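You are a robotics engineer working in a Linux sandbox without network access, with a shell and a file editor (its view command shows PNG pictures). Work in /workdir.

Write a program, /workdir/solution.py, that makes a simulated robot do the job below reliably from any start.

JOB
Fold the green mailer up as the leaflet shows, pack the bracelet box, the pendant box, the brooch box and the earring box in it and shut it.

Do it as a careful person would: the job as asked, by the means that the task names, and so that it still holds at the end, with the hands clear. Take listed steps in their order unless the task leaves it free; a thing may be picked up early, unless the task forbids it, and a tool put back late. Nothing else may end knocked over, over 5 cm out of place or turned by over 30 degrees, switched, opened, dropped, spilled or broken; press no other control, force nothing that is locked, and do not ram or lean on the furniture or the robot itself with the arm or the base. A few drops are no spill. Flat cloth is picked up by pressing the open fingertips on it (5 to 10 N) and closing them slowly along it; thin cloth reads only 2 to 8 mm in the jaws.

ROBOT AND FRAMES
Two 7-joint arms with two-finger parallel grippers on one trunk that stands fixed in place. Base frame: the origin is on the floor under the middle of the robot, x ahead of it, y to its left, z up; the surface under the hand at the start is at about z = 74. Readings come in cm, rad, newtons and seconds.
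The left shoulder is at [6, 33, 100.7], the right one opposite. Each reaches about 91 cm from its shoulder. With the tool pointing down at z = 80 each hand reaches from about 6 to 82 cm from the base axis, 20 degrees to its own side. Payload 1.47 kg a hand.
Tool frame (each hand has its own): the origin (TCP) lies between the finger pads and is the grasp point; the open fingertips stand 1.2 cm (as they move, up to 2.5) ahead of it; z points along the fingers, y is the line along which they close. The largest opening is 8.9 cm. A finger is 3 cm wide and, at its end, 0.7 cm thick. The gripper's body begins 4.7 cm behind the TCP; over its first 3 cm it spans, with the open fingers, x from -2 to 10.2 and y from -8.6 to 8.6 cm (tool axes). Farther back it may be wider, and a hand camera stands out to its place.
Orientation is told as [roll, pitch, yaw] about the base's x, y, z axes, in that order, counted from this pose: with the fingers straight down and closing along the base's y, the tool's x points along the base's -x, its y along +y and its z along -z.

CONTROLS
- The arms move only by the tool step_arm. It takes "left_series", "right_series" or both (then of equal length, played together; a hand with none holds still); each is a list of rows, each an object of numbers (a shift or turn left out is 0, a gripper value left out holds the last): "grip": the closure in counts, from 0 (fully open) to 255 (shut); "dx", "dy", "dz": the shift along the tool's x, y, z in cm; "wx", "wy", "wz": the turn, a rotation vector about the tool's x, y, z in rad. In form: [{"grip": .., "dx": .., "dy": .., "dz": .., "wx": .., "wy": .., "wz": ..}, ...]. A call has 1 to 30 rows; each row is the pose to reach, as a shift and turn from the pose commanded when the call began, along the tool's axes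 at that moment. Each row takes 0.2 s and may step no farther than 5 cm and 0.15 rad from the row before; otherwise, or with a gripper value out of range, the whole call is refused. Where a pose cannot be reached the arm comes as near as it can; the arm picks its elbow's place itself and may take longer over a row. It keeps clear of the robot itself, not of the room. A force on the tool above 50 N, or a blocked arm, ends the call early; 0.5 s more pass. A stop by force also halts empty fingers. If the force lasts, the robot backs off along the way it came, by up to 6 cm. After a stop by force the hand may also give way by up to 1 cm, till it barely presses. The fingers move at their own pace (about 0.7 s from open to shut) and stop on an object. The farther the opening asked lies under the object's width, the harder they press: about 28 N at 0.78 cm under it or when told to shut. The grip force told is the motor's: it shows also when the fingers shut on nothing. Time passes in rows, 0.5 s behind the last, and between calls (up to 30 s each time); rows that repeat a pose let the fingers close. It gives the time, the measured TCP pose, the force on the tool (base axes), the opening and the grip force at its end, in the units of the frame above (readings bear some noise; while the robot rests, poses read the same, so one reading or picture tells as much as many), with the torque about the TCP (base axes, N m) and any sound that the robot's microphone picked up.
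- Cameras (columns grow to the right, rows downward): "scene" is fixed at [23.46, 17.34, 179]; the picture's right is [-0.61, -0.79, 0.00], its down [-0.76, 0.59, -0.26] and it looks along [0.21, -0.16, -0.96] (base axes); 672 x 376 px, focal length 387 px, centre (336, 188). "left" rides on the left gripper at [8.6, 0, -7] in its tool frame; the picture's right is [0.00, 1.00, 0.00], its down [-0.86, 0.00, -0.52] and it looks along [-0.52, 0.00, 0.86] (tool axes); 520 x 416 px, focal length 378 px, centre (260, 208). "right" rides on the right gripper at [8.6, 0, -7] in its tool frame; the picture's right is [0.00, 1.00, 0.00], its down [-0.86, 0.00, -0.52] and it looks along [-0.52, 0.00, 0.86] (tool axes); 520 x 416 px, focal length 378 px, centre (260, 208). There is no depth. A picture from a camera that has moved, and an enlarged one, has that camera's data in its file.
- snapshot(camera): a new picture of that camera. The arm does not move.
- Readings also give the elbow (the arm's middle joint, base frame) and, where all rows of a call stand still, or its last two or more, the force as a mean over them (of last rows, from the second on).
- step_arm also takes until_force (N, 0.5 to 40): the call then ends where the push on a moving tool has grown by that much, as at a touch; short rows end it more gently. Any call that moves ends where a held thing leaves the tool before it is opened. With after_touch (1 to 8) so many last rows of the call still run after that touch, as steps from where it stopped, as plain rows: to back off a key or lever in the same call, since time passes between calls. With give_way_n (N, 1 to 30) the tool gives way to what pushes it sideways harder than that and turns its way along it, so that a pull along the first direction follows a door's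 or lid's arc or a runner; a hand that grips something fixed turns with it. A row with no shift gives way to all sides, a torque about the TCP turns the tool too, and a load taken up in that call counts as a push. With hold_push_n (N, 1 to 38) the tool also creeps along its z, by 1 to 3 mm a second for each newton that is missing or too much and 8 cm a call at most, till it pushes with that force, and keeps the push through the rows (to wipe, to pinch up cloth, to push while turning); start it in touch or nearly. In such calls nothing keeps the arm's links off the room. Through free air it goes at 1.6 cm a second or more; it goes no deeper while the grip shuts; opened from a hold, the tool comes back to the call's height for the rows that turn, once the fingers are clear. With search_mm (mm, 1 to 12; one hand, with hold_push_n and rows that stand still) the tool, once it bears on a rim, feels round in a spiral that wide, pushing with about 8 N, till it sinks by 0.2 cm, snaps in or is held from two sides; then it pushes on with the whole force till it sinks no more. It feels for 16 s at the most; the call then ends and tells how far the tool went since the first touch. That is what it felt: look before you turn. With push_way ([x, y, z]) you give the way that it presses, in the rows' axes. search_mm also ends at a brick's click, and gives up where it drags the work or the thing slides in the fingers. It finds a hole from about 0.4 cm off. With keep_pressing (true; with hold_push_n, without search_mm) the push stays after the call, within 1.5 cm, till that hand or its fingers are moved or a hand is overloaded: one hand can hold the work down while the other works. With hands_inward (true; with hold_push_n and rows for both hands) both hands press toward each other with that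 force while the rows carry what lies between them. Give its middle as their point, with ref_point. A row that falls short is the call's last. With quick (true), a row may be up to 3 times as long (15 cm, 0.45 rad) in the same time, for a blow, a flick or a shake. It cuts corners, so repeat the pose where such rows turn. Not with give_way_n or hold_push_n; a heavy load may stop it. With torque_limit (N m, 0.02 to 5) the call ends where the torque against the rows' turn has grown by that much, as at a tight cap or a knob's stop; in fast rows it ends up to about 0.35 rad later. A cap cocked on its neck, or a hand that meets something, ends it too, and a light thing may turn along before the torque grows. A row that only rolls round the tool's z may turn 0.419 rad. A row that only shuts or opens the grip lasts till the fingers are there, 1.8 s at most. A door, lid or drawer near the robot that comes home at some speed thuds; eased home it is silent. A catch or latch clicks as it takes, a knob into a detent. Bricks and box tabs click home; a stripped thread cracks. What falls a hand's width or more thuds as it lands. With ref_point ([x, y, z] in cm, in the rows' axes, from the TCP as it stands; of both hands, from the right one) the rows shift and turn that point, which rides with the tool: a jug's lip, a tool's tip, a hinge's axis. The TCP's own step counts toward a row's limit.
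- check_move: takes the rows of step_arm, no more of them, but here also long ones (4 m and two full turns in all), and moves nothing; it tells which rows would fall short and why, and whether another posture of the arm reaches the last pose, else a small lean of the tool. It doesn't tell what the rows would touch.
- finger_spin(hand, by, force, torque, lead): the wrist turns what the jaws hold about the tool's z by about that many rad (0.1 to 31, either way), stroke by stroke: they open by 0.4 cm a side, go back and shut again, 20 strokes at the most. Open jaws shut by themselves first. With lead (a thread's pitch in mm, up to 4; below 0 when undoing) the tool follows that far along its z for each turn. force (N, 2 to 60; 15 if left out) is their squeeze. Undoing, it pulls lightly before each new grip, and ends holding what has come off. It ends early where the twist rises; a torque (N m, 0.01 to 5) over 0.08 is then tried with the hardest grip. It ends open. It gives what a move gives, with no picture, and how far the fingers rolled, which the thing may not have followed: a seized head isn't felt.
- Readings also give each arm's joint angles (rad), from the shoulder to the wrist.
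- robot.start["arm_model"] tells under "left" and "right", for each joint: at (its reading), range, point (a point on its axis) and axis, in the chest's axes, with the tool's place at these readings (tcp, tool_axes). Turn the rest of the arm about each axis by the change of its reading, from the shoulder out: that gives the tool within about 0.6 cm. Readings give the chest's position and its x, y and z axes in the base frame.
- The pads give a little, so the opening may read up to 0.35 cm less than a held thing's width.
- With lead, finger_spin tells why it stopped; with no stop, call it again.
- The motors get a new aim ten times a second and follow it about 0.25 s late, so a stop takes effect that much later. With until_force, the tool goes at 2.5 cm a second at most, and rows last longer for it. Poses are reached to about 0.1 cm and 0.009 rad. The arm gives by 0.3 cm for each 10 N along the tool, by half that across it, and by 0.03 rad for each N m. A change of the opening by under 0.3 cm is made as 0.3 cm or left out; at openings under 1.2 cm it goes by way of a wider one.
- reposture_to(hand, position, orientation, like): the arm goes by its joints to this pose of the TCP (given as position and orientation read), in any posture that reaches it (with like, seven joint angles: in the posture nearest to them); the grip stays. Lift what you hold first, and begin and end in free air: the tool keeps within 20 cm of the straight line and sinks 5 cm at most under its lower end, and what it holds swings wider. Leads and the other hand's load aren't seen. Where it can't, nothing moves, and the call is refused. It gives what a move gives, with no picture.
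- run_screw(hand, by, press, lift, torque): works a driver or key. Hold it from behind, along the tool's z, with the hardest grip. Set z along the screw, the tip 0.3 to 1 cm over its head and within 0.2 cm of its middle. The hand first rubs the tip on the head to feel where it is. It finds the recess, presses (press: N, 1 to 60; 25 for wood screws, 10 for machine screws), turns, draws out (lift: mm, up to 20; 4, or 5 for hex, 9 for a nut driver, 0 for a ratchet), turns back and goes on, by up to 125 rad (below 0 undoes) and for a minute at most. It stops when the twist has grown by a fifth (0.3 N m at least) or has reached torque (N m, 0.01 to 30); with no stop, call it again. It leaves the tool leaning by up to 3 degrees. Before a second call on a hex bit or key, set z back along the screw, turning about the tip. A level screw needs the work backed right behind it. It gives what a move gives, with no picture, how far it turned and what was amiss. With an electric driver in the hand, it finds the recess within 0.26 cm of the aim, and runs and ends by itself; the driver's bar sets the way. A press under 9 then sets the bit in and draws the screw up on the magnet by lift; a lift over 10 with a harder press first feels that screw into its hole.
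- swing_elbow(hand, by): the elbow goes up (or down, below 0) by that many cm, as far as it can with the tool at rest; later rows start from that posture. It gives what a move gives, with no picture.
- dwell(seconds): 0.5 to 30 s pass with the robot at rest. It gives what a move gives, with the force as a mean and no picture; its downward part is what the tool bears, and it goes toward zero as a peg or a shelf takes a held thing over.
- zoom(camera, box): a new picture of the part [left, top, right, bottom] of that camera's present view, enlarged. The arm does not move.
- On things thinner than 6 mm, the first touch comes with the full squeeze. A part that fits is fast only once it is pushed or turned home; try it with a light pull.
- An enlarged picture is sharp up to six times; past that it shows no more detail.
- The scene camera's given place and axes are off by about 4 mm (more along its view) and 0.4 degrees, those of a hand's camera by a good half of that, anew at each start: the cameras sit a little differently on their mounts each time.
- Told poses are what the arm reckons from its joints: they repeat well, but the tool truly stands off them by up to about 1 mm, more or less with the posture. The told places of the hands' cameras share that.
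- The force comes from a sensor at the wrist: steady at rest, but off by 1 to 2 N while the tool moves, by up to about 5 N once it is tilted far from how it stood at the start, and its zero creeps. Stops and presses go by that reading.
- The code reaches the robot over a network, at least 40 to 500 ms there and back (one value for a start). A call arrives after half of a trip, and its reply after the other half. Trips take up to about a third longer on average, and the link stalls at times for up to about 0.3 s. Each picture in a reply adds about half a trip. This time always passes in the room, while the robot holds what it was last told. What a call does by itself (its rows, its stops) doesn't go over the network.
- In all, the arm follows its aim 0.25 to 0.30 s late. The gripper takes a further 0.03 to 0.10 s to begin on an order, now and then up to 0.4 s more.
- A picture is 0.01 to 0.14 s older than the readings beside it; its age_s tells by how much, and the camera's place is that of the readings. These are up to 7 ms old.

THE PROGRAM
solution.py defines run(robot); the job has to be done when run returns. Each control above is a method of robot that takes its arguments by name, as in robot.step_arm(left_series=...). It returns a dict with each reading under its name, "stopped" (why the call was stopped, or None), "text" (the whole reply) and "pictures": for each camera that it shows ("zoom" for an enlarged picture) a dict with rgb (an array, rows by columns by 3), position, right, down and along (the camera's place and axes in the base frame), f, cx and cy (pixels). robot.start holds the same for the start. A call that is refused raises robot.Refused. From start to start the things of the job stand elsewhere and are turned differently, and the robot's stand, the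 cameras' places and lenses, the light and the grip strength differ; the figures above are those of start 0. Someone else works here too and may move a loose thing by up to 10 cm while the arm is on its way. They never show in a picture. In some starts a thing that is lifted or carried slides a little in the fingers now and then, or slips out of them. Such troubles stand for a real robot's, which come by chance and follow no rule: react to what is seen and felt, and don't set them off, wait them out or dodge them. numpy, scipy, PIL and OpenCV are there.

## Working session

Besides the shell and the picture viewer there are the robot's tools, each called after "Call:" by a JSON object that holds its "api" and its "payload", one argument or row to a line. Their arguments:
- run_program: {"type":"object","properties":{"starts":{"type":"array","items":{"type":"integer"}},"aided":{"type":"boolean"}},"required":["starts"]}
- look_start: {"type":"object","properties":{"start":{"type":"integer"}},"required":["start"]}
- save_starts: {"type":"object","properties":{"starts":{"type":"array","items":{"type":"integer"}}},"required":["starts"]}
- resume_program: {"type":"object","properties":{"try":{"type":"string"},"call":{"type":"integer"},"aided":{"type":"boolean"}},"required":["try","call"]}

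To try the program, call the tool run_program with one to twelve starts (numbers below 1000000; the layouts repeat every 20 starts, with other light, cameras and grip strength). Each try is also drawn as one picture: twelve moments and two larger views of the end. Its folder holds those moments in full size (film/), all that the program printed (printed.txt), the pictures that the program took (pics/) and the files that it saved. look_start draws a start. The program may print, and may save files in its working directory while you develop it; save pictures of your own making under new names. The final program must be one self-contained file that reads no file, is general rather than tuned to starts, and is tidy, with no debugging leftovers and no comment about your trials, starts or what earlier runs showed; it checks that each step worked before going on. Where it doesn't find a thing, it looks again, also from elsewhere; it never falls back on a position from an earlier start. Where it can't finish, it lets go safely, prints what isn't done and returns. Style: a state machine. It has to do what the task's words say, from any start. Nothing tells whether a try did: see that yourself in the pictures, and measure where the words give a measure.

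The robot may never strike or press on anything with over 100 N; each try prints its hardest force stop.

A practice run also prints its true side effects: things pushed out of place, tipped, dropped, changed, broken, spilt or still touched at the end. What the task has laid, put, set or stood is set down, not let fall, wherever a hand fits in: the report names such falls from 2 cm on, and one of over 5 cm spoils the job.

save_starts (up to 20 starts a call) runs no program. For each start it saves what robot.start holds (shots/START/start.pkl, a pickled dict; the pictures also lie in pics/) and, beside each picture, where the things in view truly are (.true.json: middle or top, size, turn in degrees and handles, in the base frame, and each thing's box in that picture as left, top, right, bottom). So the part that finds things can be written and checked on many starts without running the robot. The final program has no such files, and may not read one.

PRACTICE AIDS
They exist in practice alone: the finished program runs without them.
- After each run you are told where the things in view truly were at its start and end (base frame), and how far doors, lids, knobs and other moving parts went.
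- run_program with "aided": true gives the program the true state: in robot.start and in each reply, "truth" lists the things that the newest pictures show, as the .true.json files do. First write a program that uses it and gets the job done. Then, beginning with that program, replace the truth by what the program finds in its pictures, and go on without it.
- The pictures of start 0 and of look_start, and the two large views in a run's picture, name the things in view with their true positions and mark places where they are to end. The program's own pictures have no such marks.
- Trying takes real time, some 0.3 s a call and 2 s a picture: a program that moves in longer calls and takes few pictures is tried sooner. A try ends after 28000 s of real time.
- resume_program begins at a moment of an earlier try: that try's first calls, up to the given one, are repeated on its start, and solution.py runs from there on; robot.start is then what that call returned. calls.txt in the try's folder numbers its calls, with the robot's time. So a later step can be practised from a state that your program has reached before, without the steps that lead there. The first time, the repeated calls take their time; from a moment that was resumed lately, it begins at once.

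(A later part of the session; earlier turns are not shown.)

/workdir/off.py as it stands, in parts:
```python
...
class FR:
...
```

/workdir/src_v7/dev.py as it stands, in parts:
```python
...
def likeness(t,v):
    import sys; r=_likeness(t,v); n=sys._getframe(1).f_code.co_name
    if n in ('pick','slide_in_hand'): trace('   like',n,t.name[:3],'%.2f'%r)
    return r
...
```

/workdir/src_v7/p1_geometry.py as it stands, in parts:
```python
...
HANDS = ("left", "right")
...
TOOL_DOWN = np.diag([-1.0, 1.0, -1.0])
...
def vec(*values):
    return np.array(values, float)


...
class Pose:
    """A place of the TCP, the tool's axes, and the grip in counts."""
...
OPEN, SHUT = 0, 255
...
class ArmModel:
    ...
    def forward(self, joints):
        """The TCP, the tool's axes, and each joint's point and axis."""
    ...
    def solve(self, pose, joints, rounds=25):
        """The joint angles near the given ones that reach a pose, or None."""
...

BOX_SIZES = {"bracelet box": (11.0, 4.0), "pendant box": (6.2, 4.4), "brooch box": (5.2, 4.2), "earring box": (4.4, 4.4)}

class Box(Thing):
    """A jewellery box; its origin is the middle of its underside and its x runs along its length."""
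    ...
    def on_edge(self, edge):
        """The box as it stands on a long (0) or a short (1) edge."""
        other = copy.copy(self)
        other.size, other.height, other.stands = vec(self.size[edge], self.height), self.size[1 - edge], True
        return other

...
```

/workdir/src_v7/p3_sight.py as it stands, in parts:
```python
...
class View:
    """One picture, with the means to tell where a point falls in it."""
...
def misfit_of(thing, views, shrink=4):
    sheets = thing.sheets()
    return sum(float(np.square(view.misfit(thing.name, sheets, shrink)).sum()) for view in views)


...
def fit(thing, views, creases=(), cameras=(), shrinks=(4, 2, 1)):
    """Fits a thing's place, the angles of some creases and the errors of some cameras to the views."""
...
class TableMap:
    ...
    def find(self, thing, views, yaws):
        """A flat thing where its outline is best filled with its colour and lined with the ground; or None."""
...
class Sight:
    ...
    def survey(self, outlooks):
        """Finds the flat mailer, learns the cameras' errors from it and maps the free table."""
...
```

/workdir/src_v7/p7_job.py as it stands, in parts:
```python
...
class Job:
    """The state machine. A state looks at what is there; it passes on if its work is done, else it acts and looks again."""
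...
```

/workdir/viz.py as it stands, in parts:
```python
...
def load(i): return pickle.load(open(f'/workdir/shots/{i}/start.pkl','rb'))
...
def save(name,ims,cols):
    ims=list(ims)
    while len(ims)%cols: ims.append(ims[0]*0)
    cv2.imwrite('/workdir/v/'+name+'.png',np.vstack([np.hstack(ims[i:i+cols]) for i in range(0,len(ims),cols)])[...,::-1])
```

View /tmp/a.png

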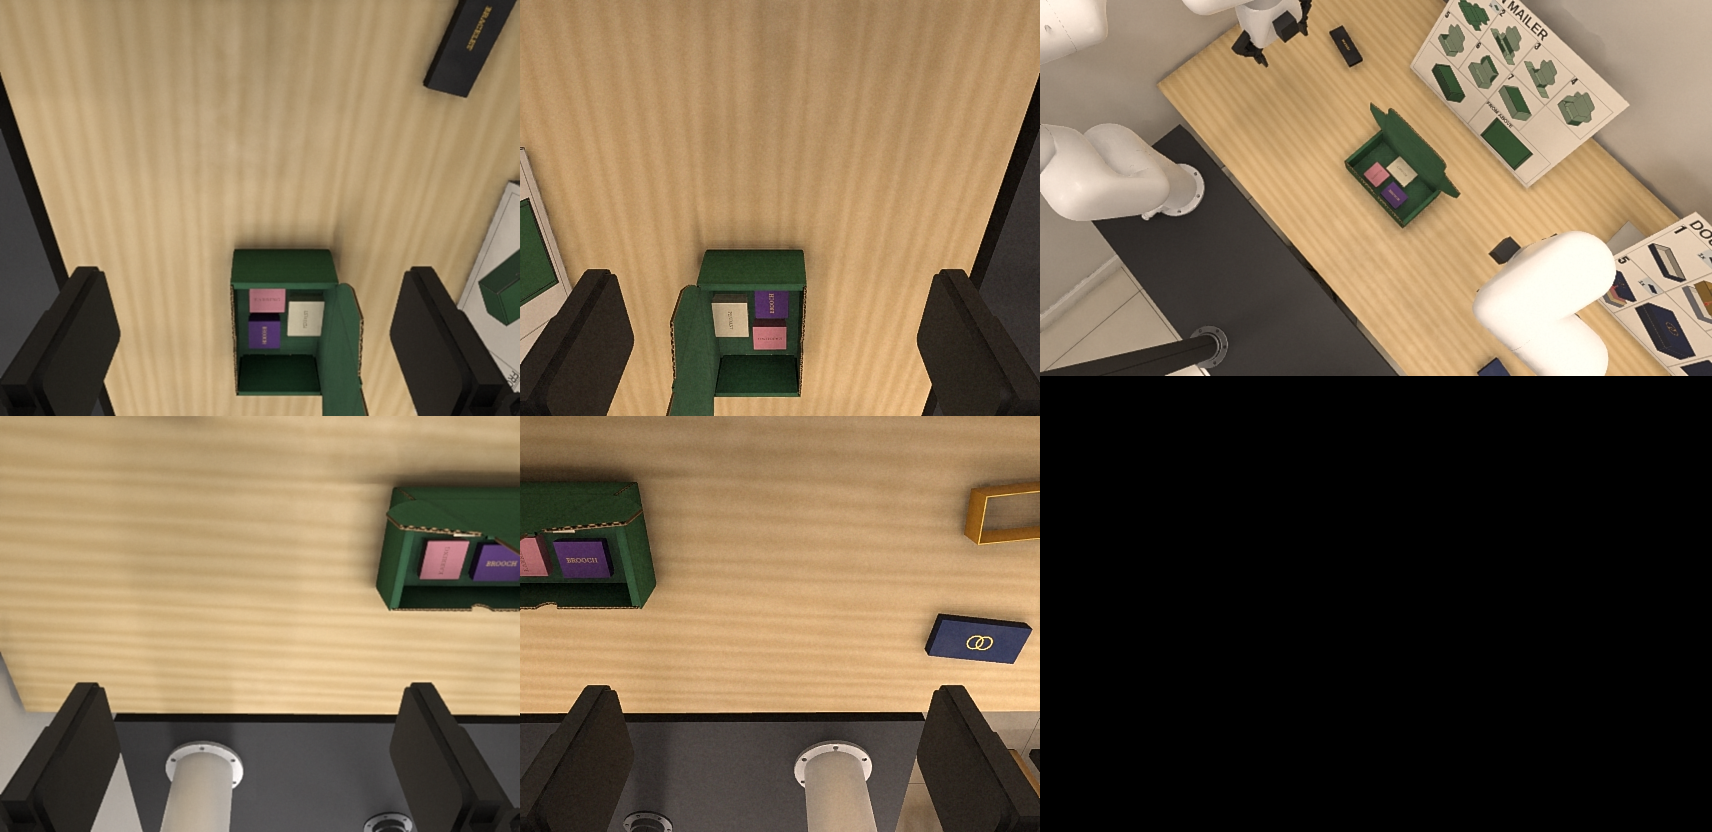

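```bash
cd /workdir && cat viz.py | head -30; cat > fin.py <<'EOF'
# offline views from the pics of a final-build run
exec(open('/workdir/off.py').read())
import json,os
from PIL import Image
def fjob(d):
    d='/workdir/runs/'+d; j=Job(FR(int(d.split('start')[1])%20)); j.dir=d; j.rig.reply=dict(j.rig.reply); return j
def fview(j,name):
    cam=name.split('_')[1]; p=json.load(open(f'{j.dir}/pics/{name}.json')); p['rgb']=np.array(Image.open(f'{j.dir}/pics/{name}.png').convert('RGB'))
    r=j.rig.reply
    for h in HANDS:
        q=j.rig.rest[h]; arm=j.rig.arms[h]; tcp,tool=arm.forward(q)[:2]
        if h==cam:
            C=np.column_stack([p[k] for k in ('right','down','along')]); T=np.column_stack([(0,1,0),(-0.8555,0,-0.5179),(-0.5179,0,0.8555)])
            tool=C@T.T; tcp=np.array(p['position'])-tool@(8.6,0,-7)
            q2=arm.solve(Pose(tcp,tool,OPEN),q); q=q if q2 is None else q2
        r[h+'_joint angles']=list(q); r[h+'_position']=list(tcp); r[h+'_orientation']=list(Rotation.from_matrix(tool@TOOL_DOWN).as_euler('xyz')); r[h+'_gripper_width']=8.89
    v=View(j.sight.cameras[cam],p,j.rig); v.rgb=p['rgb']; return v
def names(j,a,b): return [os.path.basename(f)[:-4] for f in sorted(glob.glob(j.dir+'/pics/*.png')) if a<=int(os.path.basename(f)[:3])<=b]
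def fsurvey(j):
    N=names(j,1,999); k=next(i for i,n in enumerate(N) if 'scene' in n); V=[fview(j,n) for n in N[:k+1]]
    j.sight.views_from=lambda *a: []; j.sight.views=lambda *a: V
    j.folder.mailer,j.packer.boxes=j.sight.survey(2); del j.sight.views, j.sight.views_from
    return V
EOF
cat > t40.py <<'EOF'
exec(open('/workdir/fin.py').read())
j=fjob('086_start119'); fsurvey(j)
print({n:b and np.round(vec(*b.origin[:2],b.yaw),1) for n,b in j.packer.boxes.items()})
name='bracelet box'
for a,b in ((46,49),(46,55),(439,441),(439,446)):
    V=[fview(j,n) for n in names(j,a,b)]
    for box in (Box(name),Box(name).on_edge(0),Box(name).on_edge(1)):
        f=j.sight.table.find(box,V,range(0,180,10))
        if f:
            f=fit(f,[v for v in V if likeness(f,[v])>0.4],shrinks=(2,1))
            print(a,b,f.stands,f.origin,round(f.yaw),'misfit',[round(misfit_of(f,[v]),1) for v in V],'like',[round(likeness(f,[v]),2) for v in V])
EOF
python3 t40.py
```

```text
import numpy as np, cv2, json, pickle
exec(open('/workdir/src/p1_geometry.py').read())
def cam(eye,at,f=700,w=520,h=416):
    eye=np.array(eye,float);a=unit(np.array(at,float)-eye);r=unit(np.cross(a,UP));d=np.cross(a,r)
    return dict(position=eye,along=a,right=r,down=d,f=f,cx=w/2,cy=h/2,rgb=np.full((h,w,3),235,np.uint8))
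def proj(pic,P):
    d=np.asarray(P,float)-np.array(pic['position']); z=d@np.array(pic['along'])
    return np.stack([pic['cx']+pic['f']*(d@np.array(pic['right']))/z, pic['cy']+pic['f']*(d@np.array(pic['down']))/z],-1),z
FACES=[[0,1,3,2],[4,5,7,6],[0,1,5,4],[2,3,7,6],[0,2,6,4],[1,3,7,5]]
CORN=np.array([[x,y,z] for x in(-1,1) for y in(-1,1) for z in(-1,1)],float)
def polys(m,poses):
    out=[]
    if m is not None:
        for n,p in PANELS.items(): out.append((m.world(m.on(n,[(x,y,0) for x,y in p[3]])),(70,150,80)))
    for k,pose in enumerate(poses):
        s=HandShape.at(pose.grip)
        for c,a,h in zip(s.centres,s.axes,s.halves):
            P=pose.p+(c+(CORN*h)@a.T)@pose.axes.T
            for f in FACES: out.append((P[f],(200,120,120) if k==0 else (120,140,220)))
    return out
def render(pic,m,poses,text=''):
    im=pic['rgb'].copy();h,w=im.shape[:2];zb=np.full((h,w),1e9)
    v,u=np.mgrid[:h,:w];rays=pic['along']+((u-pic['cx'])/pic['f'])[...,None]*pic['right']+((v-pic['cy'])/pic['f'])[...,None]*pic['down']
    for P,col in polys(m,poses):
        uv,z=proj(pic,P)
        if z.min()<1: continue
        n=unit(np.cross(P[1]-P[0],P[-1]-P[0]));mk=np.zeros((h,w),np.uint8);q=np.round(uv).astype(np.int32)
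        cv2.fillPoly(mk,[q],1);cv2.polylines(mk,[q],True,2);i=np.nonzero(mk)
        t=((P[0]-pic['position'])@n)/(rays[i]@n+1e-9);t=np.clip(t,z.min(),z.max());ok=t<zb[i]+.02;j=(i[0][ok],i[1][ok]);zb[j]=t[ok]
        sh=.6+.4*abs(n@unit(vec(.3,.5,.8)));im[j]=(np.array(col)*sh*np.where(mk[j]==2,.55,1)[:,None]).astype(np.uint8)
{'bracelet box': array([59.6, 32.7, 76.5]), 'pendant box': array([ 55.6, -31.8, 105.3]), 'brooch box': array([ 32. , -22.8,  78.8]), 'earring box': array([50.8, 29.4, 44.6])}
46 49 False [60.22 34.45 74.  ] 77 misfit [295.8, 417.3, 1538.3] like [0.89, 0.0, 0.62]
46 49 True [60.1  34.59 74.  ] 76 misfit [288.1, 417.3, 1537.9] like [0.85, 0.0, 0.68]
46 55 False [60.22 34.45 74.  ] 77 misfit [295.8, 417.3, 1538.3, 606.3, 611.1] like [0.89, 0.0, 0.62, 0.0, 0.0]
46 55 True [60.1  34.64 74.  ] 76 misfit [288.3, 417.3, 1537.9, 606.3, 611.1] like [0.85, 0.0, 0.68, 0.0, 0.0]
46 55 True [25.11 11.55 74.  ] 90 misfit [492.8, 417.1, 1550.5, 572.2, 611.1] like [0.0, 0.0, 0.0, 0.74, 0.0]
439 441 False [60.22 34.45 74.  ] 77 misfit [308.7, 437.5, 1544.7] like [0.89, 0.0, 0.61]
439 441 True [60.1  34.56 74.  ] 76 misfit [300.6, 437.5, 1544.3] like [0.84, 0.0, 0.68]
439 446 False [60.22 34.45 74.  ] 77 misfit [308.7, 437.5, 1545.0, 614.3, 614.5] like [0.89, 0.0, 0.61, 0.0, 0.0]
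439 446 True [60.1  34.56 74.  ] 76 misfit [300.7, 437.5, 1544.6, 614.3, 614.5] like [0.84, 0.0, 0.68, 0.0, 0.0]
```

```bash
cd /workdir && grep -l "STANDS" runs/08*/log.txt; for f in $(grep -l "STANDS" runs/08*/log.txt); do echo $f; grep -B3 -A3 STANDS $f | head -40; ls $(dirname $f)/pics | grep png | tr '\n' ' ' | cut -c1-900; echo; done; cat src/x_drop.py; cat mk.sh
```

```text
runs/083_start26/log.txt
runs/083_start26/log.txt
PACK #319 t681
   seen [43.8  0.1  0.2] L0.93 err [0.1 0.1 0.2] li 0
   in False
   box pendant box 3 !! STANDS [ 50.1 -14.7   7.1] err [-0.  -0.   0.1]
   box pendant box 5 !! STANDS [ 50.1 -14.8   7.2] err [-0.  -0.1  0.2]
PACK #339 t712
   seen [44.2  9.   0.1] L0.93 err [ 0.1 -0.1  0.1] li 0(-0)
   in False
   box pendant box 3 !! STANDS [ 50.1 -14.7   7.3] err [-0.  -0.   0.3]
   box pendant box 5 !! STANDS [ 50.1 -14.8   7.2] err [ 0.  -0.1  0.2]
   put pen [ 50. -15.] [  5.9  -23.63   2.2 ] 7
PACK #353 t746
   seen [44.2  9.   0. ] L0.93 err [ 0.1 -0.1  0. ] li 0(-0)
   in False
   box pendant box 3 !! STANDS [ 50.1 -14.6   7.1] err [-0.  -0.   0.1]
   box pendant box 5 !! STANDS [ 50.2 -14.6   7.1] err [ 0.1 -0.   0.1]
   put pen [ 50. -15.] [  5.51 -20.4    0.8 ] 7
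PACK #368 t785
   seen [44.2  9.   0.1] L0.93 err [ 0.1 -0.1  0.1] li 0(-0)
368_left.png 369_right.png 370_scene.png 372_left.png 375_right.png 379_right.png 380_scene.png 388_left.png 389_right.png 390_scene.png 392_left.png 395_right.png 402_left.png 403_right.png 404_scene.png 406_left.png 409_right.png 417_left.png 418_right.png 419_scene.png 423_right.png 425_right.png 434_left.png 435_right.png 436_scene.png 439_right.png 440_scene.png 448_left.png 449_right.png 450_scene.png 454_right.png 456_right.png 465_left.png 466_right.png 467_scene.png 471_right.png 473_right.png 477_right.png 478_left.png 479_scene.png 488_left.png 489_right.png 490_scene.png 494_left.png 496_left.png 505_left.png 506_right.png 507_scene.png 511_left.png 513_left.png 517_left.png 518_right.png 519_scene.png 526_left.png 527_right.png 528_scene.png 532_right.png 534_right.png 539_right.png 540_left.png 541_scene.png 548_left.png 549_right.png 550_scene.png 554_left.png 556_left.png

DROPS={'pendant box':[],'earring box':[],'brooch box':[],'bracelet box':[6.5]}
_pp=Packer.pack_box
def pack_box(self,box,option,mailer):
    if not DROPS[box.name]: return _pp(self,box,option,mailer)
    rig,grasp,hand=self.rig,option[0],option[0].hand
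    box=self.pick(box,grasp); lifted,arrived,turned,over,end=self.packing_path(box,*option,mailer)
    a,b=(abs(mailer.local(p.p)[1]) for p in (turned,over)); y=DROPS[box.name].pop(0)
    rig.go(hand,lifted,arrived,turned,turned.towards(over,(a-y)/(a-b)),step=2.5); rig.grip(hand,grip_for(rig.width(hand)+1.2)); rig.shift(hand,UP*2)
    t=TRUTH[box.name]; log('  !! DROPPED',box.name,y,mailer.local(t['centre']),t['yaw'],t['tilt'])
    self.check_hold(box,grasp)
Packer.pack_box=pack_box
#!/bin/bash
# ./mk.sh [final] | ./mk.sh [stop=STATE] [resume=RUN:CALL] [keep]
cd /workdir; cat src/p[1-7]_*.py > solution.py
if [ "$1" != final ]; then cat src/dev.py >> solution.py
python3 - "$@" <<'P' >> solution.py
import sys,pickle,glob,base64,zlib
for a in sys.argv[1:]:
    k,_,v=a.partition('=')
    if k=='stop': print('STOP_AT=%r'%v)
    if k=='keep': print('KEEP=True')
    if k=='add': print(open(v).read())
    if k=='resume':
        r,n=v.split(':'); s=pickle.load(open(glob.glob('runs/%s*/states.pkl'%r)[0],'rb'))[int(n)]
        print('RESUME=pickle.loads(zlib.decompress(base64.b64decode(%r)))'%base64.b64encode(zlib.compress(pickle.dumps(s))).decode())
P
fi
python3 -c "import ast;ast.parse(open('solution.py').read())"; python3 -m pyflakes solution.py 2>/dev/null | head
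```

```bash
cd /workdir && cat src/p4*.py src/p5*.py
```

```text
# ----------------------------------------------------------------------------- folding

def tilted(back=0.0, left=0.0, roll=0.0):
    """A turn of the upright hand: rolled about itself, its top leaning to the left and toward the lid."""
    return rot_y(back) @ rot_x(-left) @ rot_z(roll)


def span(first, last, pitch):
    return np.linspace(first, last, math.ceil(abs(last - first) / pitch) + 1)


SIDES_AND_ROLLS = [(side, roll * side) for roll in (-1, 1) for side in (1, -1)]


class Folder:
    """The moves that fold the mailer. self.mailer tells where it is believed to lie."""

    def __init__(self, rig, sight):
        self.rig, self.sight, self.mailer, self.roll = rig, sight, None, 1

    def local(self, hand, feature):
        return self.mailer.local(self.rig.pose(hand).point(feature))

    def shift(self, hand, *shifts, step=2.0):
        """Moves a hand from where it truly is by shifts in the mailer's frame."""
        self.rig.sync(hand)
        places = np.cumsum(shifts, axis=0) @ self.mailer.axes.T
        self.rig.go(hand, *[self.rig.aims[hand].moved(p) for p in places], step=step)
        self.rig.sync(hand)

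    def come_first(self, hand, pose, gap):
        """Brings a hand over the mailer while nothing holds that, and looks whether it is still there."""
        self.rig.come(hand, pose, gap)
        self.sight.confirm(self.mailer, hand)

    def hold_down(self, hand, pose, force, gap=4.0):
        """Presses the mailer onto the table and keeps it so."""
        self.come_first(hand, pose, gap)
        self.rig.go(hand, pose.moved(UP * 2), pose.moved(UP * 0.6), step=1.5)
        self.rig.push(hand, force, -UP, keep_pressing=True)

    def let_up(self, hand):
        self.shift(hand, UP * 1.5, step=0.5)
        self.rig.retire(hand)

    def pinch(self, hand, what, least=0.15, most=0.8):
        self.rig.grip(hand, SHUT)
        if not least < self.rig.width(hand) < most:
            raise Trouble(f"the fingers read {self.rig.width(hand):.2f} cm on {what}")

    def draw_to(self, hand, goal):
        """Slides the mailer, which the hand grips, to another place."""
        pose, turn = self.rig.aims[hand], goal.axes @ self.mailer.axes.T
        self.rig.go(hand, Pose(goal.world(self.mailer.local(pose.p)), turn @ pose.axes, pose.grip), step=1.5, turn=0.07)
        self.mailer = self.mailer.placed(*goal.origin[:2], goal.yaw)

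    # The back crease is broken in from the front: the base is swung up while the back wall is held flat.

    def swung(self, side, angle, radius, lean, grip=OPEN, finger=1, off=0.0):
        """The lifting hand at the front wall while the base is swung up by an angle."""
        place = (WALL_X - radius * cos(angle) + off * sin(angle), 3.5 * side, radius * sin(angle) + off * cos(angle))
        return self.mailer.pose(place, tilted(-lean, 0, 90 * self.roll), grip, pad_edge(grip, finger * self.roll))

    def carrying(self, mailer, side, base=0.0, wall=70.0):
        """The hand that holds the front wall, with the base swung up by an angle."""
        hinge = vec(WALL_X - 2 * WALL_X * cos(base), 3.5 * side, 0.15 + 0.3 * cos(base) + 2 * WALL_X * sin(base))
        return mailer.pose(hinge + 2.7 * vec(-cos(wall), 0, sin(wall)), tilted(wall - 90, 0, 90 * self.roll), SHUT)

    def swing_paths(self, option, goal):
        side, self.roll = option
        hold = self.mailer.pose((8.4, side, 0.6), tilted(0, -47 * side, 180), SHUT)
        rows = ((0, 18, 3.5), (32, 17, 3.5), (24, 21.5, 3.5), (22, 21, 20), (0, 17, 20), (45, 17, 20), (70, 14, 20), (80, 14, 10))
        carry = [self.carrying(self.mailer, side, 45), self.carrying(self.mailer, side), self.carrying(goal, side),
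                 self.carrying(goal.shifted(-3, 0), side, wall=58).moved(UP * 4)]
        return {HAND[-side]: [hold], HAND[side]: [self.swung(side, *row) for row in rows] + carry}

    def lift_edge(self, hand, first, last, force):
        """Takes the front edge up along its arc by the friction of a pad that is pushed against it."""
        outward, angles = -self.mailer.axes[:, 0], span(first, last, 32)
        for start, end in zip(angles, angles[1:]):
            pose, middle = self.rig.aims[hand], (start + end) / 2
            arc = [pose.moved(17.2 * (outward * (cos(a) - cos(start)) + UP * (sin(a) - sin(start))))
                   for a in span(start, end, 2.2)[1:]]
            self.rig.push(hand, force, -outward * cos(middle) - UP * sin(middle), arc)

    def lift_base(self, side):
        """Lifts the front edge far enough to leave it standing off the table."""
        rig, hand, inward = self.rig, HAND[side], self.mailer.axes[:, 0]
        rig.come(hand, self.swung(side, 0, 17.9, 3.5), 0.7)
        rig.go(hand, self.swung(side, 0, 17.9, 3.5, off=-0.08), step=0.3)
        rig.push(hand, 10, inward, rows=10)
        miss = self.local(hand, pad_edge(OPEN, self.roll))[0] + 11.52
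        if abs(miss) > 0.8:
            raise Trouble("the finger has missed the mailer's front edge")
        self.mailer = self.mailer.shifted(miss, 0)
        self.lift_edge(hand, 0, 32, 10)
        self.shift(hand, vec(-5, 0, 0))

    def scoop_front_wall(self, side):
        """Takes the raised edge on a pad, swings the base up and grips the front wall."""
        rig, hand, inward = self.rig, HAND[side], self.mailer.axes[:, 0]
        rig.go(hand, self.swung(side, 22, 21, 20), self.swung(side, 0, 18, 20, off=2.5))
        rig.go(hand, self.swung(side, 0, 17.8, 20, off=0.2), step=0.6)
        rig.push(hand, 4, inward, rows=12)
        self.lift_edge(hand, 7, 47, 4)
        rig.go(hand, self.swung(side, 55, 14.8, 20), self.swung(side, 63, 14.3, 20), self.swung(side, 70, 14, 20), step=1.2)
        rig.go(hand, *[self.swung(side, 70, 14, 20, grip) for grip in (50, 100, 150, 200, 230, SHUT)])
        self.pinch(hand, "the front wall")

    def lay_and_square(self, side, goal):
        """Lays the base down again, draws the mailer to its working place and lets go."""
        rig, hand = self.rig, HAND[side]
        rig.go(hand, *[self.carrying(self.mailer, side, a) for a in span(52, 0, 7)])
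        rig.go(hand, *[self.carrying(self.mailer.towards(goal, t), side) for t in span(0, 1, 0.07)])
        self.mailer = self.mailer.towards(goal, 1)
        rig.go(hand, self.carrying(goal, side, wall=58))
        rig.go(hand, *[goal.pose((-7.3 - 0.5 * k, 3.5 * side, 2.6 - 0.3 * k), tilted(-32, 0, 90 * self.roll), grip,
                                 pad_edge(grip, self.roll)) for k, grip in enumerate((230, 190, 150, 110, 70))])
        self.shift(hand, vec(-2.5, 0, -0.3), vec(-0.5, 0, 4))
        rig.retire(hand)

    def break_back_crease(self, goal):
        rig = self.rig
        option = rig.choose(SIDES_AND_ROLLS, lambda o: self.swing_paths(o, goal))
        side = option[0]
        self.hold_down(HAND[-side], self.swing_paths(option, goal)[HAND[-side]][0], 28)
        self.lift_base(side)
        self.scoop_front_wall(side)
        rig.go(HAND[side], *[self.swung(side, a, 14, 90 - a, SHUT, 0, 0.15) for a in (74, 78, 82, 76, 70)],
               *[self.carrying(self.mailer, side, a) for a in (64, 58)])
        self.let_up(HAND[-side])
        self.lay_and_square(side, goal)

    # A crease springs back by about 60 degrees, so the long walls are folded that far past upright.

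    def on_wall(self, end, y, angle, radius, back, left=0.0):
        """The shut hand with an edge of its tip on the outside of the front (-1) or back (1) wall."""
        place = (end * (WALL_X + radius * cos(angle) + 0.15 * sin(angle)), y, 0.15 + radius * sin(angle) - 0.15 * cos(angle))
        return self.mailer.pose(place, tilted(back, left, 90 * self.roll), SHUT, self.pressing_edge(end))

    def pressing_edge(self, end):
        return vec(0, end * self.roll * 0.7, tip_ahead(SHUT))

    def press_wall(self, hand, end, y, back, angle):
        """Presses a wall that is folded far over on, until its measured angle is the one asked."""
        rig, aim, reached = self.rig, 133.0, 133.0
        for _ in range(7):
            aim += min(10.0, angle - reached + 0.5)
            rig.go(hand, self.on_wall(end, y, aim, 5.1, back), step=0.3)
            x, _, z = self.local(hand, self.pressing_edge(end))
            reached = math.degrees(math.atan2(z - 0.15, end * x - WALL_X)) - 1.5
            if reached > angle - 0.7 or np.linalg.norm(rig.force(hand)) > 34:
                break
        rig.go(hand, *[self.on_wall(end, y, a, 5.1, back) for a in span(aim, 130, 5)])

    def on_flap(self, side, grip=20):
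        return self.mailer.pose((0, 17.4 * side, CARD + 0.3), tilted(0, 14 * side, -90 * side), grip)

    def rock_onto_base(self):
        """Tips a mailer that has come to rest on its lid back onto its base."""
        side = self.rig.choose((-1, 1), lambda s: {HAND[s]: [self.on_flap(s, SHUT)]})
        self.hold_down(HAND[side], self.on_flap(side, SHUT), 10, 7)
        self.mailer = self.mailer.folded({"base": 0.0})
        self.let_up(HAND[side])

    def back_wall_path(self, option):
        """From behind the tuck flap's edge up and over, then down the lid to the back wall."""
        side, self.roll, lean = option

        def at(angle, radius):
            back, left = np.interp(angle, (60, 130), (-8, 8)), np.interp(angle, (50, 100), (lean * side, 0))
            return self.on_wall(1, -2.0 * side, angle, radius, back, left).moved(UP * np.interp(angle, (25, 60, 68), (-2.3, -1.3, 0)))
        start = min(self.mailer.folds["back"], 60)
        path = [at(start, 23.8).moved(UP * -1.3)]
        path += [at(a, np.interp(a, (60, 68, 90), (22.2, 20.6, 19.5))) for a in span(start + 5, 133, 6)]
        return path + [at(133, r) for r in (15, 10, 5.1)]

    def raise_back_wall(self, angle):
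        rig = self.rig
        option = rig.choose([(*o, lean) for lean in (0, 20, 38) for o in SIDES_AND_ROLLS],
                            lambda o: {HAND[-o[0]]: [self.on_flap(-o[0])], HAND[o[0]]: self.back_wall_path(o)[::3]})
        side, hand, path = option[0], HAND[option[0]], self.back_wall_path(option)
        self.hold_down(HAND[-side], self.on_flap(-side), 36)
        rig.come(hand, path[0])
        rig.go(hand, path[0], step=1.5)
        rig.go(hand, *path[1:-3])
        rig.go(hand, *path[-3:], step=2.5)
        self.press_wall(hand, 1, -2.0 * side, 8, angle)
        rig.go(hand, *path[:-16:-1])
        rig.retire(hand)
        self.let_up(HAND[-side])

    def near_holder(self, side):
        """Where the front wall is pushed: as near the holding hand as the camera allows, lest the mailer spin."""
        return -side * (6.8 if self.roll == -side else 3.5)

    def front_wall_path(self, option):
        side, self.roll = option

        def at(angle, radius=5.1):
            return self.on_wall(-1, self.near_holder(side), angle, radius, np.interp(angle, (40, 110), (-32, -18)))
        return [at(10, 8.5)] + [at(a) for a in span(14, 133, 8)]

    def raise_front_wall(self, angle):
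        rig = self.rig
        option = rig.choose(SIDES_AND_ROLLS,
                            lambda o: {HAND[-o[0]]: [self.on_flap(-o[0])], HAND[o[0]]: self.front_wall_path(o)[::4]})
        side, hand, path = option[0], HAND[option[0]], self.front_wall_path(option)
        self.hold_down(HAND[-side], self.on_flap(-side), 36)
        rig.come(hand, path[0])
        rig.go(hand, *path, step=1.5)
        self.press_wall(hand, -1, self.near_holder(side), -18, angle)
        rig.go(hand, *path[:-9:-1])
        self.shift(hand, vec(-1.5, 0, 0))
        rig.retire(hand)
        self.let_up(HAND[-side])

    def on_front_wall(self, mailer, option, z, width):
        (side, roll), lean = option, self.mailer.folds["front"] - 90
        return mailer.pose((-WALL_X + z * sin(lean), 3.5 * side, z), tilted(lean, 0, 90 * roll), grip_for(width))

    def slide_to(self, goal):
        """Draws the mailer to another place by its upright front wall."""
        rig = self.rig
        option = rig.choose(SIDES_AND_ROLLS, lambda o: {HAND[o[0]]: [self.on_front_wall(m, o, 4, 4) for m in (self.mailer, goal)]})
        hand = HAND[option[0]]
        self.come_first(hand, self.on_front_wall(self.mailer, option, 8, 4), 1)
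        rig.go(hand, *[self.on_front_wall(self.mailer, option, 4, width) for width in (4, 2, 1)], step=1.5)
        self.pinch(hand, "the front wall")
        self.draw_to(hand, goal)
        rig.grip(hand, grip_for(3))
        rig.go(hand, self.on_front_wall(goal, option, 8, 3), step=1.5)
        rig.retire(hand)

    # The ears are pushed at their feet, where the push does not bend the wall that they hang on.

    def on_base(self, side):
        """The shut hand of one side with its tip on the base."""
        return self.mailer.pose((-0.7, 3.0 * side, CARD + 0.25), tilted(-4, 14 * side), SHUT)

    def ear_path(self, end, side):
        def at(a):
            radius = np.interp(a, (30, 90), (4.2, 4.8)) if a <= 90 else 1.9 / sin(a)
            x = WALL_X - radius * sin(a) + 0.15 * cos(a) + (1.45 if a <= 90 else -1.45)
            y = 9.49 + radius * cos(a) + 0.15 * sin(a) + 0.33
            back = np.interp(a, (60, 140), (0, -12)) if end > 0 else 0
            return self.mailer.pose((end * x, side * y, 1.15 - back / 40), tilted(back, 50 * side), SHUT)
        outward = self.mailer.axes[:, 1] * side
        return [at(-65).moved(outward * 5), at(-65)] + [at(a) for a in (*span(-48, 90, 14), *span(110, 150, 10))]

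    def fold_ears(self, side):
        rig, hand, outward = self.rig, HAND[side], self.mailer.axes[:, 1] * side
        hold, paths = self.on_base(-side), [self.ear_path(end, side) for end in (-1, 1)]
        rig.choose([0], lambda _: {HAND[-side]: [hold], hand: paths[0][::5] + paths[1][::5]})
        self.hold_down(HAND[-side], hold, 30, 8)
        rig.come(hand, paths[0][0])
        for path in paths:
            rig.go(hand, path[0].moved(UP * 2), *path[:13], step=1.5)
            rig.go(hand, *path[13:], step=1.0)
            rig.go(hand, path[12], path[12].moved(outward * 8 + UP * 2), step=2.0)
        rig.retire(hand)
        self.let_up(HAND[-side])

    # A side flap is lifted, stood up and rolled over by the inner finger; the outer finger then backs the wall.

    def at_flap(self, side, y, z, lean, width=8.9, back=0.0, finger=1, x=-0.3):
        """The hand at a side flap, placed by the pad of its outer (1) or inner (-1) finger."""
        grip = grip_for(width)
        return self.mailer.pose((x, y * side, z), tilted(back, lean * side), grip, pad_edge(grip, finger * side))

    def raising_path(self, side):
        """From under the flap's edge to the top of the upright outer wall."""
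        path = [self.at_flap(side, y, z, 25, x=0) for y, z in ((21.3, 0.5), (21.1, 1.6), (20.5, 2.7), (19.5, 3.7), (18.2, 4.8))]
        return path + [self.at_flap(side, WALL_Y + r * cos(a), 0.15 + r * sin(a), 25, 8.9, -a / 11) for a, r in
                       ((40, 9.0), (52, 8.5), (62, 8.1), (72, 7.8), (81, 7.5), (89, 7.25))]

    def rolling_path(self, side):
        """The outer finger pushes the flap over; the inner one then takes its place and curls it down."""
        over = ((9.2, 7.3, 25, 8.9), (8.3, 7.2, 23, 8.2), (7.4, 7.0, 21, 6.5), (6.6, 6.8, 19, 4.5), (5.8, 6.9, 16, 2.5),
                (5.8, 6.9, 16, 0), (5.6, 6.9, -5, 0))
        down = ((84, 3.8, 15, 6.0), (86, 3.8, 15, 4.7), (96, 3.8, 12, 4.6), (111, 3.8, 8, 4.4), (127, 4.1, 3, 4.1),
                (142, 4.7, 0, 3.7), (151, 5.4, 0, 3.4), (158, 5.8, 0, 3.0))
        return ([self.at_flap(side, *row, -8) for row in over] + [self.at_flap(side, 5.5, 7.0, -5, w, -8, -1) for w in (2, 4, 6)]
                + [self.at_flap(side, 9.3 - r * sin(a), 6.3 + r * cos(a), lean, w, -8, -1) for a, r, lean, w in down])

    def side_paths(self, side):
        """The raising and the rolling path; both are shorter for a flap that was rolled and has sprung out again."""
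        folds = self.mailer.folds
        if folds["top", side] + folds["inner", side] < 60:
            return self.raising_path(side), self.rolling_path(side)
        if folds["outer", side] < 25:
            raise Trouble("the rolled flap lies too low to be taken up")
        start = min(folds["outer", side] - 14, 60)
        arc = [(start, 6.0), (start, 6.0)] + [(a, 5.0) for a in span(start, 88, 9)]
        return ([self.at_flap(side, WALL_Y + r * cos(a), 0.15 + r * sin(a), 25, 8.9, -a / 11) for a, r in arc],
                self.rolling_path(side)[11:])

    def on_side_wall(self, side, y, z, width, x=-0.3):
        return self.mailer.pose((x, side * y, z), tilted(-8), grip_for(width))

    def pinch_ears(self, side):
        """Takes both ears of one side by their tips, so high that taking them to the floor draws the long walls upright."""
        rig, hand = self.rig, HAND[side]
        lean = 89.7 - np.dot(sorted(self.mailer.folds[wall] for wall in ("front", "back")), (0.3, 0.7))
        z = 0.5 + 5.0 * sin(np.clip(lean, 1, 15))
        self.come_first(hand, self.on_side_wall(side, 9.6, 7.5, 3.6, 0), 1)
        rig.go(hand, *[self.on_side_wall(side, y, z, w, 0.25) for y, w in ((9.6, 3.6), (9.6, 2.4), (9.5, 1.2), (9.45, 0))], step=1.5)
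        self.pinch(hand, "the ears")

    def let_go_side(self, side, width):
        self.rig.grip(HAND[side], grip_for(width))
        self.shift(HAND[side], UP * 8)
        self.rig.retire(HAND[side])

    def raise_flap(self, side, path):
        """If the flap lies flat, the hand on the far side lifts the mailer, so that a pad gets under its edge."""
        rig, hand, outward = self.rig, HAND[side], self.mailer.axes[:, 1] * side
        if self.mailer.folds["outer", side] < 15:
            rig.come(hand, path[0].moved(outward * 2), 1.0)
            rig.move({hand: [path[0].moved(outward * 2)], HAND[-side]: [rig.aims[HAND[-side]].moved(UP * 1.9)]}, step=0.5)
            rig.go(hand, path[0], step=0.7)
            rig.shift(HAND[-side], UP * -1.9, step=0.6)
        else:
            rig.come(hand, path[1].moved(outward * 1.5))
            rig.go(hand, path[1].moved(outward * 1.5), step=1.5)
        rig.go(hand, *path[1:], step=1.0)

    def lock_side(self, side):
        """Squeezes the double wall at its foot, drags it down and presses on its ridge; True if the tabs click."""
        rig, hand = self.rig, HAND[side]
        rig.go(hand, *[self.on_side_wall(side, *row) for row in ((8.95, 0.9, 2.2), (9.3, 1.0, 1.5), (9.5, 1.15, 0), (9.5, 1.2, 0))], step=0.5)
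        clicked = rig.heard("click")
        self.pinch(hand, "the side wall", 0.6, 1.4)
        rig.push(hand, 28, -UP)
        clicked |= rig.heard("click")
        rig.grip(hand, grip_for(3))
        clicked |= rig.heard("click")
        rig.go(hand, self.on_side_wall(side, 9.5, 9.5, 3), step=1.5)
        rig.go(hand, *[self.on_side_wall(side, 9.5, z, 0) for z in (7.8, 6.9)], step=0.6)
        rig.push(hand, 21, -UP)
        clicked |= rig.heard("click")
        rig.go(hand, self.on_side_wall(side, 9.5, 7.8, 0), step=1)
        rig.retire(hand)
        return clicked

    def loosen_flap(self, side):
        """Stands a flap up and lets it sink back; once the other side is finished, the ears would hold it flat."""
        rig, hand = self.rig, HAND[side]
        rig.choose([0], lambda _: {HAND[-side]: [self.on_side_wall(-side, 10, 2, 0)], hand: self.raising_path(side)[::3]})
        self.pinch_ears(-side)
        self.raise_flap(side, self.raising_path(side))
        rig.go(hand, *self.raising_path(side)[:3:-1])
        self.shift(hand, vec(0, 2 * side, 0), UP * 8)
        rig.retire(hand)
        self.let_go_side(-side, 3.6)

    def fold_side(self, side, goal):
        """The far hand takes its ears or its finished wall, draws the mailer to a place and holds it there."""
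        rig, holder, finished = self.rig, HAND[-side], self.mailer.folds["top", -side] > 70
        hold = self.on_side_wall(-side, 10, 2, 0)
        rig.choose([0], lambda _: {holder: [hold, hold.moved(goal.origin - self.mailer.origin)]})
        if finished:
            self.come_first(holder, self.on_side_wall(-side, 9.5, 7.6, 4), 1)
            rig.go(holder, *[self.on_side_wall(-side, 9.5, 2.6, width) for width in (4, 2)], step=1.5)
            self.pinch(holder, "the side wall", 0.6, 1.4)
        else:
            self.pinch_ears(-side)
        self.draw_to(holder, goal)
        raising, rolling = self.side_paths(side)
        rig.choose([0], lambda _: {HAND[side]: raising[::3] + rolling[::4]})
        self.raise_flap(side, raising)
        force = 15 if finished else 20
        rig.push(holder, force, -UP, rows=8 if finished else 20, keep_pressing=True)
        rig.go(HAND[side], *rolling, step=1.0)
        rig.shift(holder, UP * 0.04 * force)  # Ears that are pressed down make the long walls jam the inner wall.
        clicked = self.lock_side(side)
        self.let_go_side(-side, 3.4)
        return clicked

    def clear_rim(self, side):
        """Pushes into the tray whatever lies across the top of a side wall."""
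        rig, hand, path = self.rig, HAND[side], [self.on_side_wall(side, y, 6.6, 0, -1.2) for y in (17, 6)]
        rig.choose([0], lambda _: {hand: path})
        rig.come(hand, path[0])
        rig.go(hand, path[0], step=1.0)
        rig.go(hand, path[1], step=2.8)
        rig.retire(hand)

    # The lid stands upright on the back wall; its wings are pushed round like the ears.

    def on_front_corner(self, side, z=3.2, width=0.0):
        return self.mailer.pose((-2.7 + (3.2 - z) * 0.27, side * 9.5, z), tilted(-15), grip_for(width))

    def clamp_tray(self, side):
        rig, hand = self.rig, HAND[side]
        self.come_first(hand, self.on_front_corner(side, 7, 3.2), 1)
        rig.go(hand, *[self.on_front_corner(side, z, width) for z, width in ((7, 3.2), (3.2, 3.2), (3.2, 2))], step=1.5)
        self.pinch(hand, "the side wall", 0.6, 1.4)
        rig.shift(hand, UP * -0.2)

    def free_tray(self, side):
        rig, hand = self.rig, HAND[side]
        rig.grip(hand, grip_for(3.0))
        rig.go(hand, self.on_front_corner(side, 8, 3.0), step=1.5)
        rig.retire(hand)

    def wing_path(self, side):
        outward = self.mailer.axes[:, 1] * side
        places = [(9.6, 12.6), (7.3, 12.6), (5.5, 12.6), (4.0, 12.2), (2.9, 11.4), (2.2, 10.3), (2.1, 9.0), (2.2, 7.8),
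                  (2.5, 6.6), (3.0, 5.4), (3.8, 4.6), (4.6, 4.6)]
        path = [self.mailer.pose((x, side * y, 12.0), rot_z(side * np.interp(y, (6, 11), (20, 0))) @ tilted(0, 70 * side, 180), SHUT)
                for x, y in places]
        return [path[0].moved(outward * 3)] + path

    def fold_wing(self, side):
        rig, hand, path = self.rig, HAND[side], self.wing_path(side)
        rig.choose([0], lambda _: {HAND[-side]: [self.on_front_corner(-side)], hand: path[::3]})
        self.clamp_tray(-side)
        rig.come(hand, path[0])
        rig.go(hand, *path, step=1.2)
        rig.go(hand, path[9], path[7], path[6].moved(self.mailer.axes[:, 1] * side * 7), step=2)
        rig.retire(hand)
        self.free_tray(-side)

    # The tuck flap is broken in between the fingers, then held doubled over while the lid swings down.

    def at_tuck(self, side, lid, tuck, along, lean, width, finger=0, outward=0, y=4.5, roll=1):
        """The hand's tip (0), rear pad (1) or front pad (-1) on the tuck flap, or on the lid where along is below 0."""
        corner = vec(WALL_X - LID * sin(lid), y * side, LID_HINGE + LID * cos(lid))
        angle, grip = lid + (tuck if along > 0 else 0), grip_for(width)
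        place = corner + along * vec(-sin(angle), 0, cos(angle)) + abs(finger) * CARD / 2 * vec(cos(angle), 0, sin(angle))
        return self.mailer.pose(place, tilted(-lean, outward * side, 90 * side * roll), grip, pad_edge(grip, -finger * side * roll))

    def break_tuck(self, side):
        rig, hand = self.rig, HAND[side]
        path = [self.at_tuck(side, -t / 8, t, 2.6, t * 7 / 8, 0, 0, 65, 5.2, -1) for t in span(0, 118, 7)]
        first = path[0].with_grip(grip_for(5))
        rig.choose([0], lambda _: {HAND[-side]: [self.on_front_corner(-side)], hand: path[::4]})
        self.clamp_tray(-side)
        rig.come(hand, first.moved(first.axes[:, 2] * -6), 1)
        rig.go(hand, first, first.with_grip(grip_for(2)), step=1.5)
        self.pinch(hand, "the tuck flap")
        rig.go(hand, *path[1:])
        rig.go(hand, *path[:8:-1])
        rig.grip(hand, grip_for(3))
        rig.shift(hand, rig.aims[hand].axes[:, 2] * -11)
        rig.retire(hand)
        self.free_tray(-side)

    def doubling_path(self, side):
        return [self.at_tuck(side, 0, tuck, along, -15, width, -1) for tuck, along, width in
                ((45, 4.3, 5.5), (55, 4.2, 5.5), (65, 4.1, 5.5), (75, 4.0, 5.5), (85, 3.9, 5.5), (97, 3.7, 5.2),
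                 (110, 3.5, 4.5), (122, 3.5, 3.9), (132, 3.5, 3.0), (134, 3.5, 2.75))]

    def shutting_path(self, side):
        path = [self.at_tuck(side, a, 134, -2.9, a - 15, 2.75, 1) for a in span(0, 68, 5)]
        path += [self.at_tuck(side, 68, 0, -2.9, lean, w, 1) for lean, w in ((40, 3.0), (27, 3.7), (15, 4.7), (8, 6))]
        return path + [self.on_lid(side, a) for a in span(72, 88, 4)]

    def on_lid(self, side, angle):
        return self.at_tuck(side, angle, 0, -2.9, 8, 6, 1)

    def swing_lid(self, side):
        """Brings the lid down with its flaps inside the tray."""
        rig, hand = self.rig, HAND[side]
        doubling, shutting = self.doubling_path(side), self.shutting_path(side)
        rig.choose([0], lambda _: {HAND[-side]: [self.on_front_corner(-side)], hand: doubling[::3]})
        self.clamp_tray(-side)
        rig.come(hand, doubling[0])
        rig.go(hand, *doubling, step=1.0)
        self.free_tray(-side)
        for k in range(0, len(shutting), 2):
            rig.go(hand, *shutting[k:k + 2], step=1.0)
            if np.linalg.norm(rig.force(hand)) > 22:
                rig.go(hand, *shutting[k::-1])
                raise Trouble("the lid jams")

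    def come_onto_lid(self, side):
        """Takes a lid that stands ajar the rest of its way down."""
        path = [self.on_lid(side, a) for a in span(min(self.mailer.folds["lid"], 84) - 4, 88, 4)]
        self.rig.choose([0], lambda _: {HAND[side]: path[::3]})
        self.come_first(HAND[side], path[0], 2)
        self.rig.go(HAND[side], *path, step=0.8)

    def press_lid(self, side):
        """Presses the lid home; the finger's height tells whether it is."""
        hand = HAND[side]
        self.rig.push(hand, 10, -UP)
        height = self.local(hand, pad_edge(self.rig.pose(hand).grip, -side))[2]
        self.let_up(hand)
        if height > LID_HINGE + 0.35:
            raise Trouble("the lid does not go all the way down")
```

```bash
cd /workdir && cat > sheet.py <<'EOF'
import sys,glob,os
from PIL import Image, ImageDraw
d='/workdir/runs/'+sys.argv[1]+'/pics/'; a,b=int(sys.argv[2]),int(sys.argv[3]); flt=sys.argv[4] if len(sys.argv)>4 else ''
F=[f for f in sorted(glob.glob(d+'*.png')) if a<=int(os.path.basename(f)[:3])<=b and flt in os.path.basename(f)]
W=5; w,h=(380,304) if flt!='scene' else (380,213)
M=Image.new('RGB',(w*W,h*((len(F)+W-1)//W)))
for i,f in enumerate(F):
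    im=Image.open(f).convert('RGB'); im.thumbnail((w,h),Image.LANCZOS); ImageDraw.Draw(im).text((3,3),os.path.basename(f),fill=(255,0,0)); M.paste(im,((i%W)*w,(i//W)*h))
M.save(sys.argv[5] if len(sys.argv)>5 else '/tmp/a.png')
EOF
ls runs/086_start110/pics | grep png | tail -32 | tr '\n' ' '; echo; ls runs/085_start108/pics | grep png | head -70 | tr '\n' ' '; python3 sheet.py 086_start110 425 475
```

```text
424_left.png 425_right.png 426_scene.png 429_right.png 430_scene.png 449_right.png 452_left.png 453_right.png 454_scene.png 457_right.png 458_scene.png 474_right.png 476_left.png 477_right.png 478_scene.png 481_right.png 482_scene.png 498_right.png 500_left.png 501_right.png 502_scene.png 505_left.png 506_scene.png 522_right.png 524_left.png 525_right.png 526_scene.png 529_left.png 530_scene.png 557_left.png 558_right.png 559_scene.png 
000_left.png 000_right.png 000_scene.png 008_left.png 012_right.png 017_left.png 022_right.png 025_left.png 026_right.png 027_scene.png 032_right.png 035_right.png 046_left.png 047_right.png 048_scene.png 053_right.png 055_right.png 067_left.png 068_right.png 069_scene.png 073_left.png 074_scene.png 103_left.png 104_right.png 105_scene.png 109_right.png 110_scene.png 143_left.png 144_right.png 145_scene.png 148_left.png 149_scene.png 173_left.png 174_right.png 175_scene.png 178_left.png 179_scene.png 201_left.png 202_right.png 203_scene.png 206_left.png 207_scene.png 225_left.png 227_right.png 228_scene.png 231_right.png 232_scene.png 250_left.png 251_right.png 252_scene.png 255_right.png 256_scene.png 274_left.png 275_right.png 276_scene.png 279_left.png 280_scene.png 310_left.png 311_right.png 312_scene.png 315_right.png 316_scene.png 344_left.png 345_right.png 346_scene.png 350_right.png 352_right.png 361_left.png 362_right.png 363_scene.png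 
```

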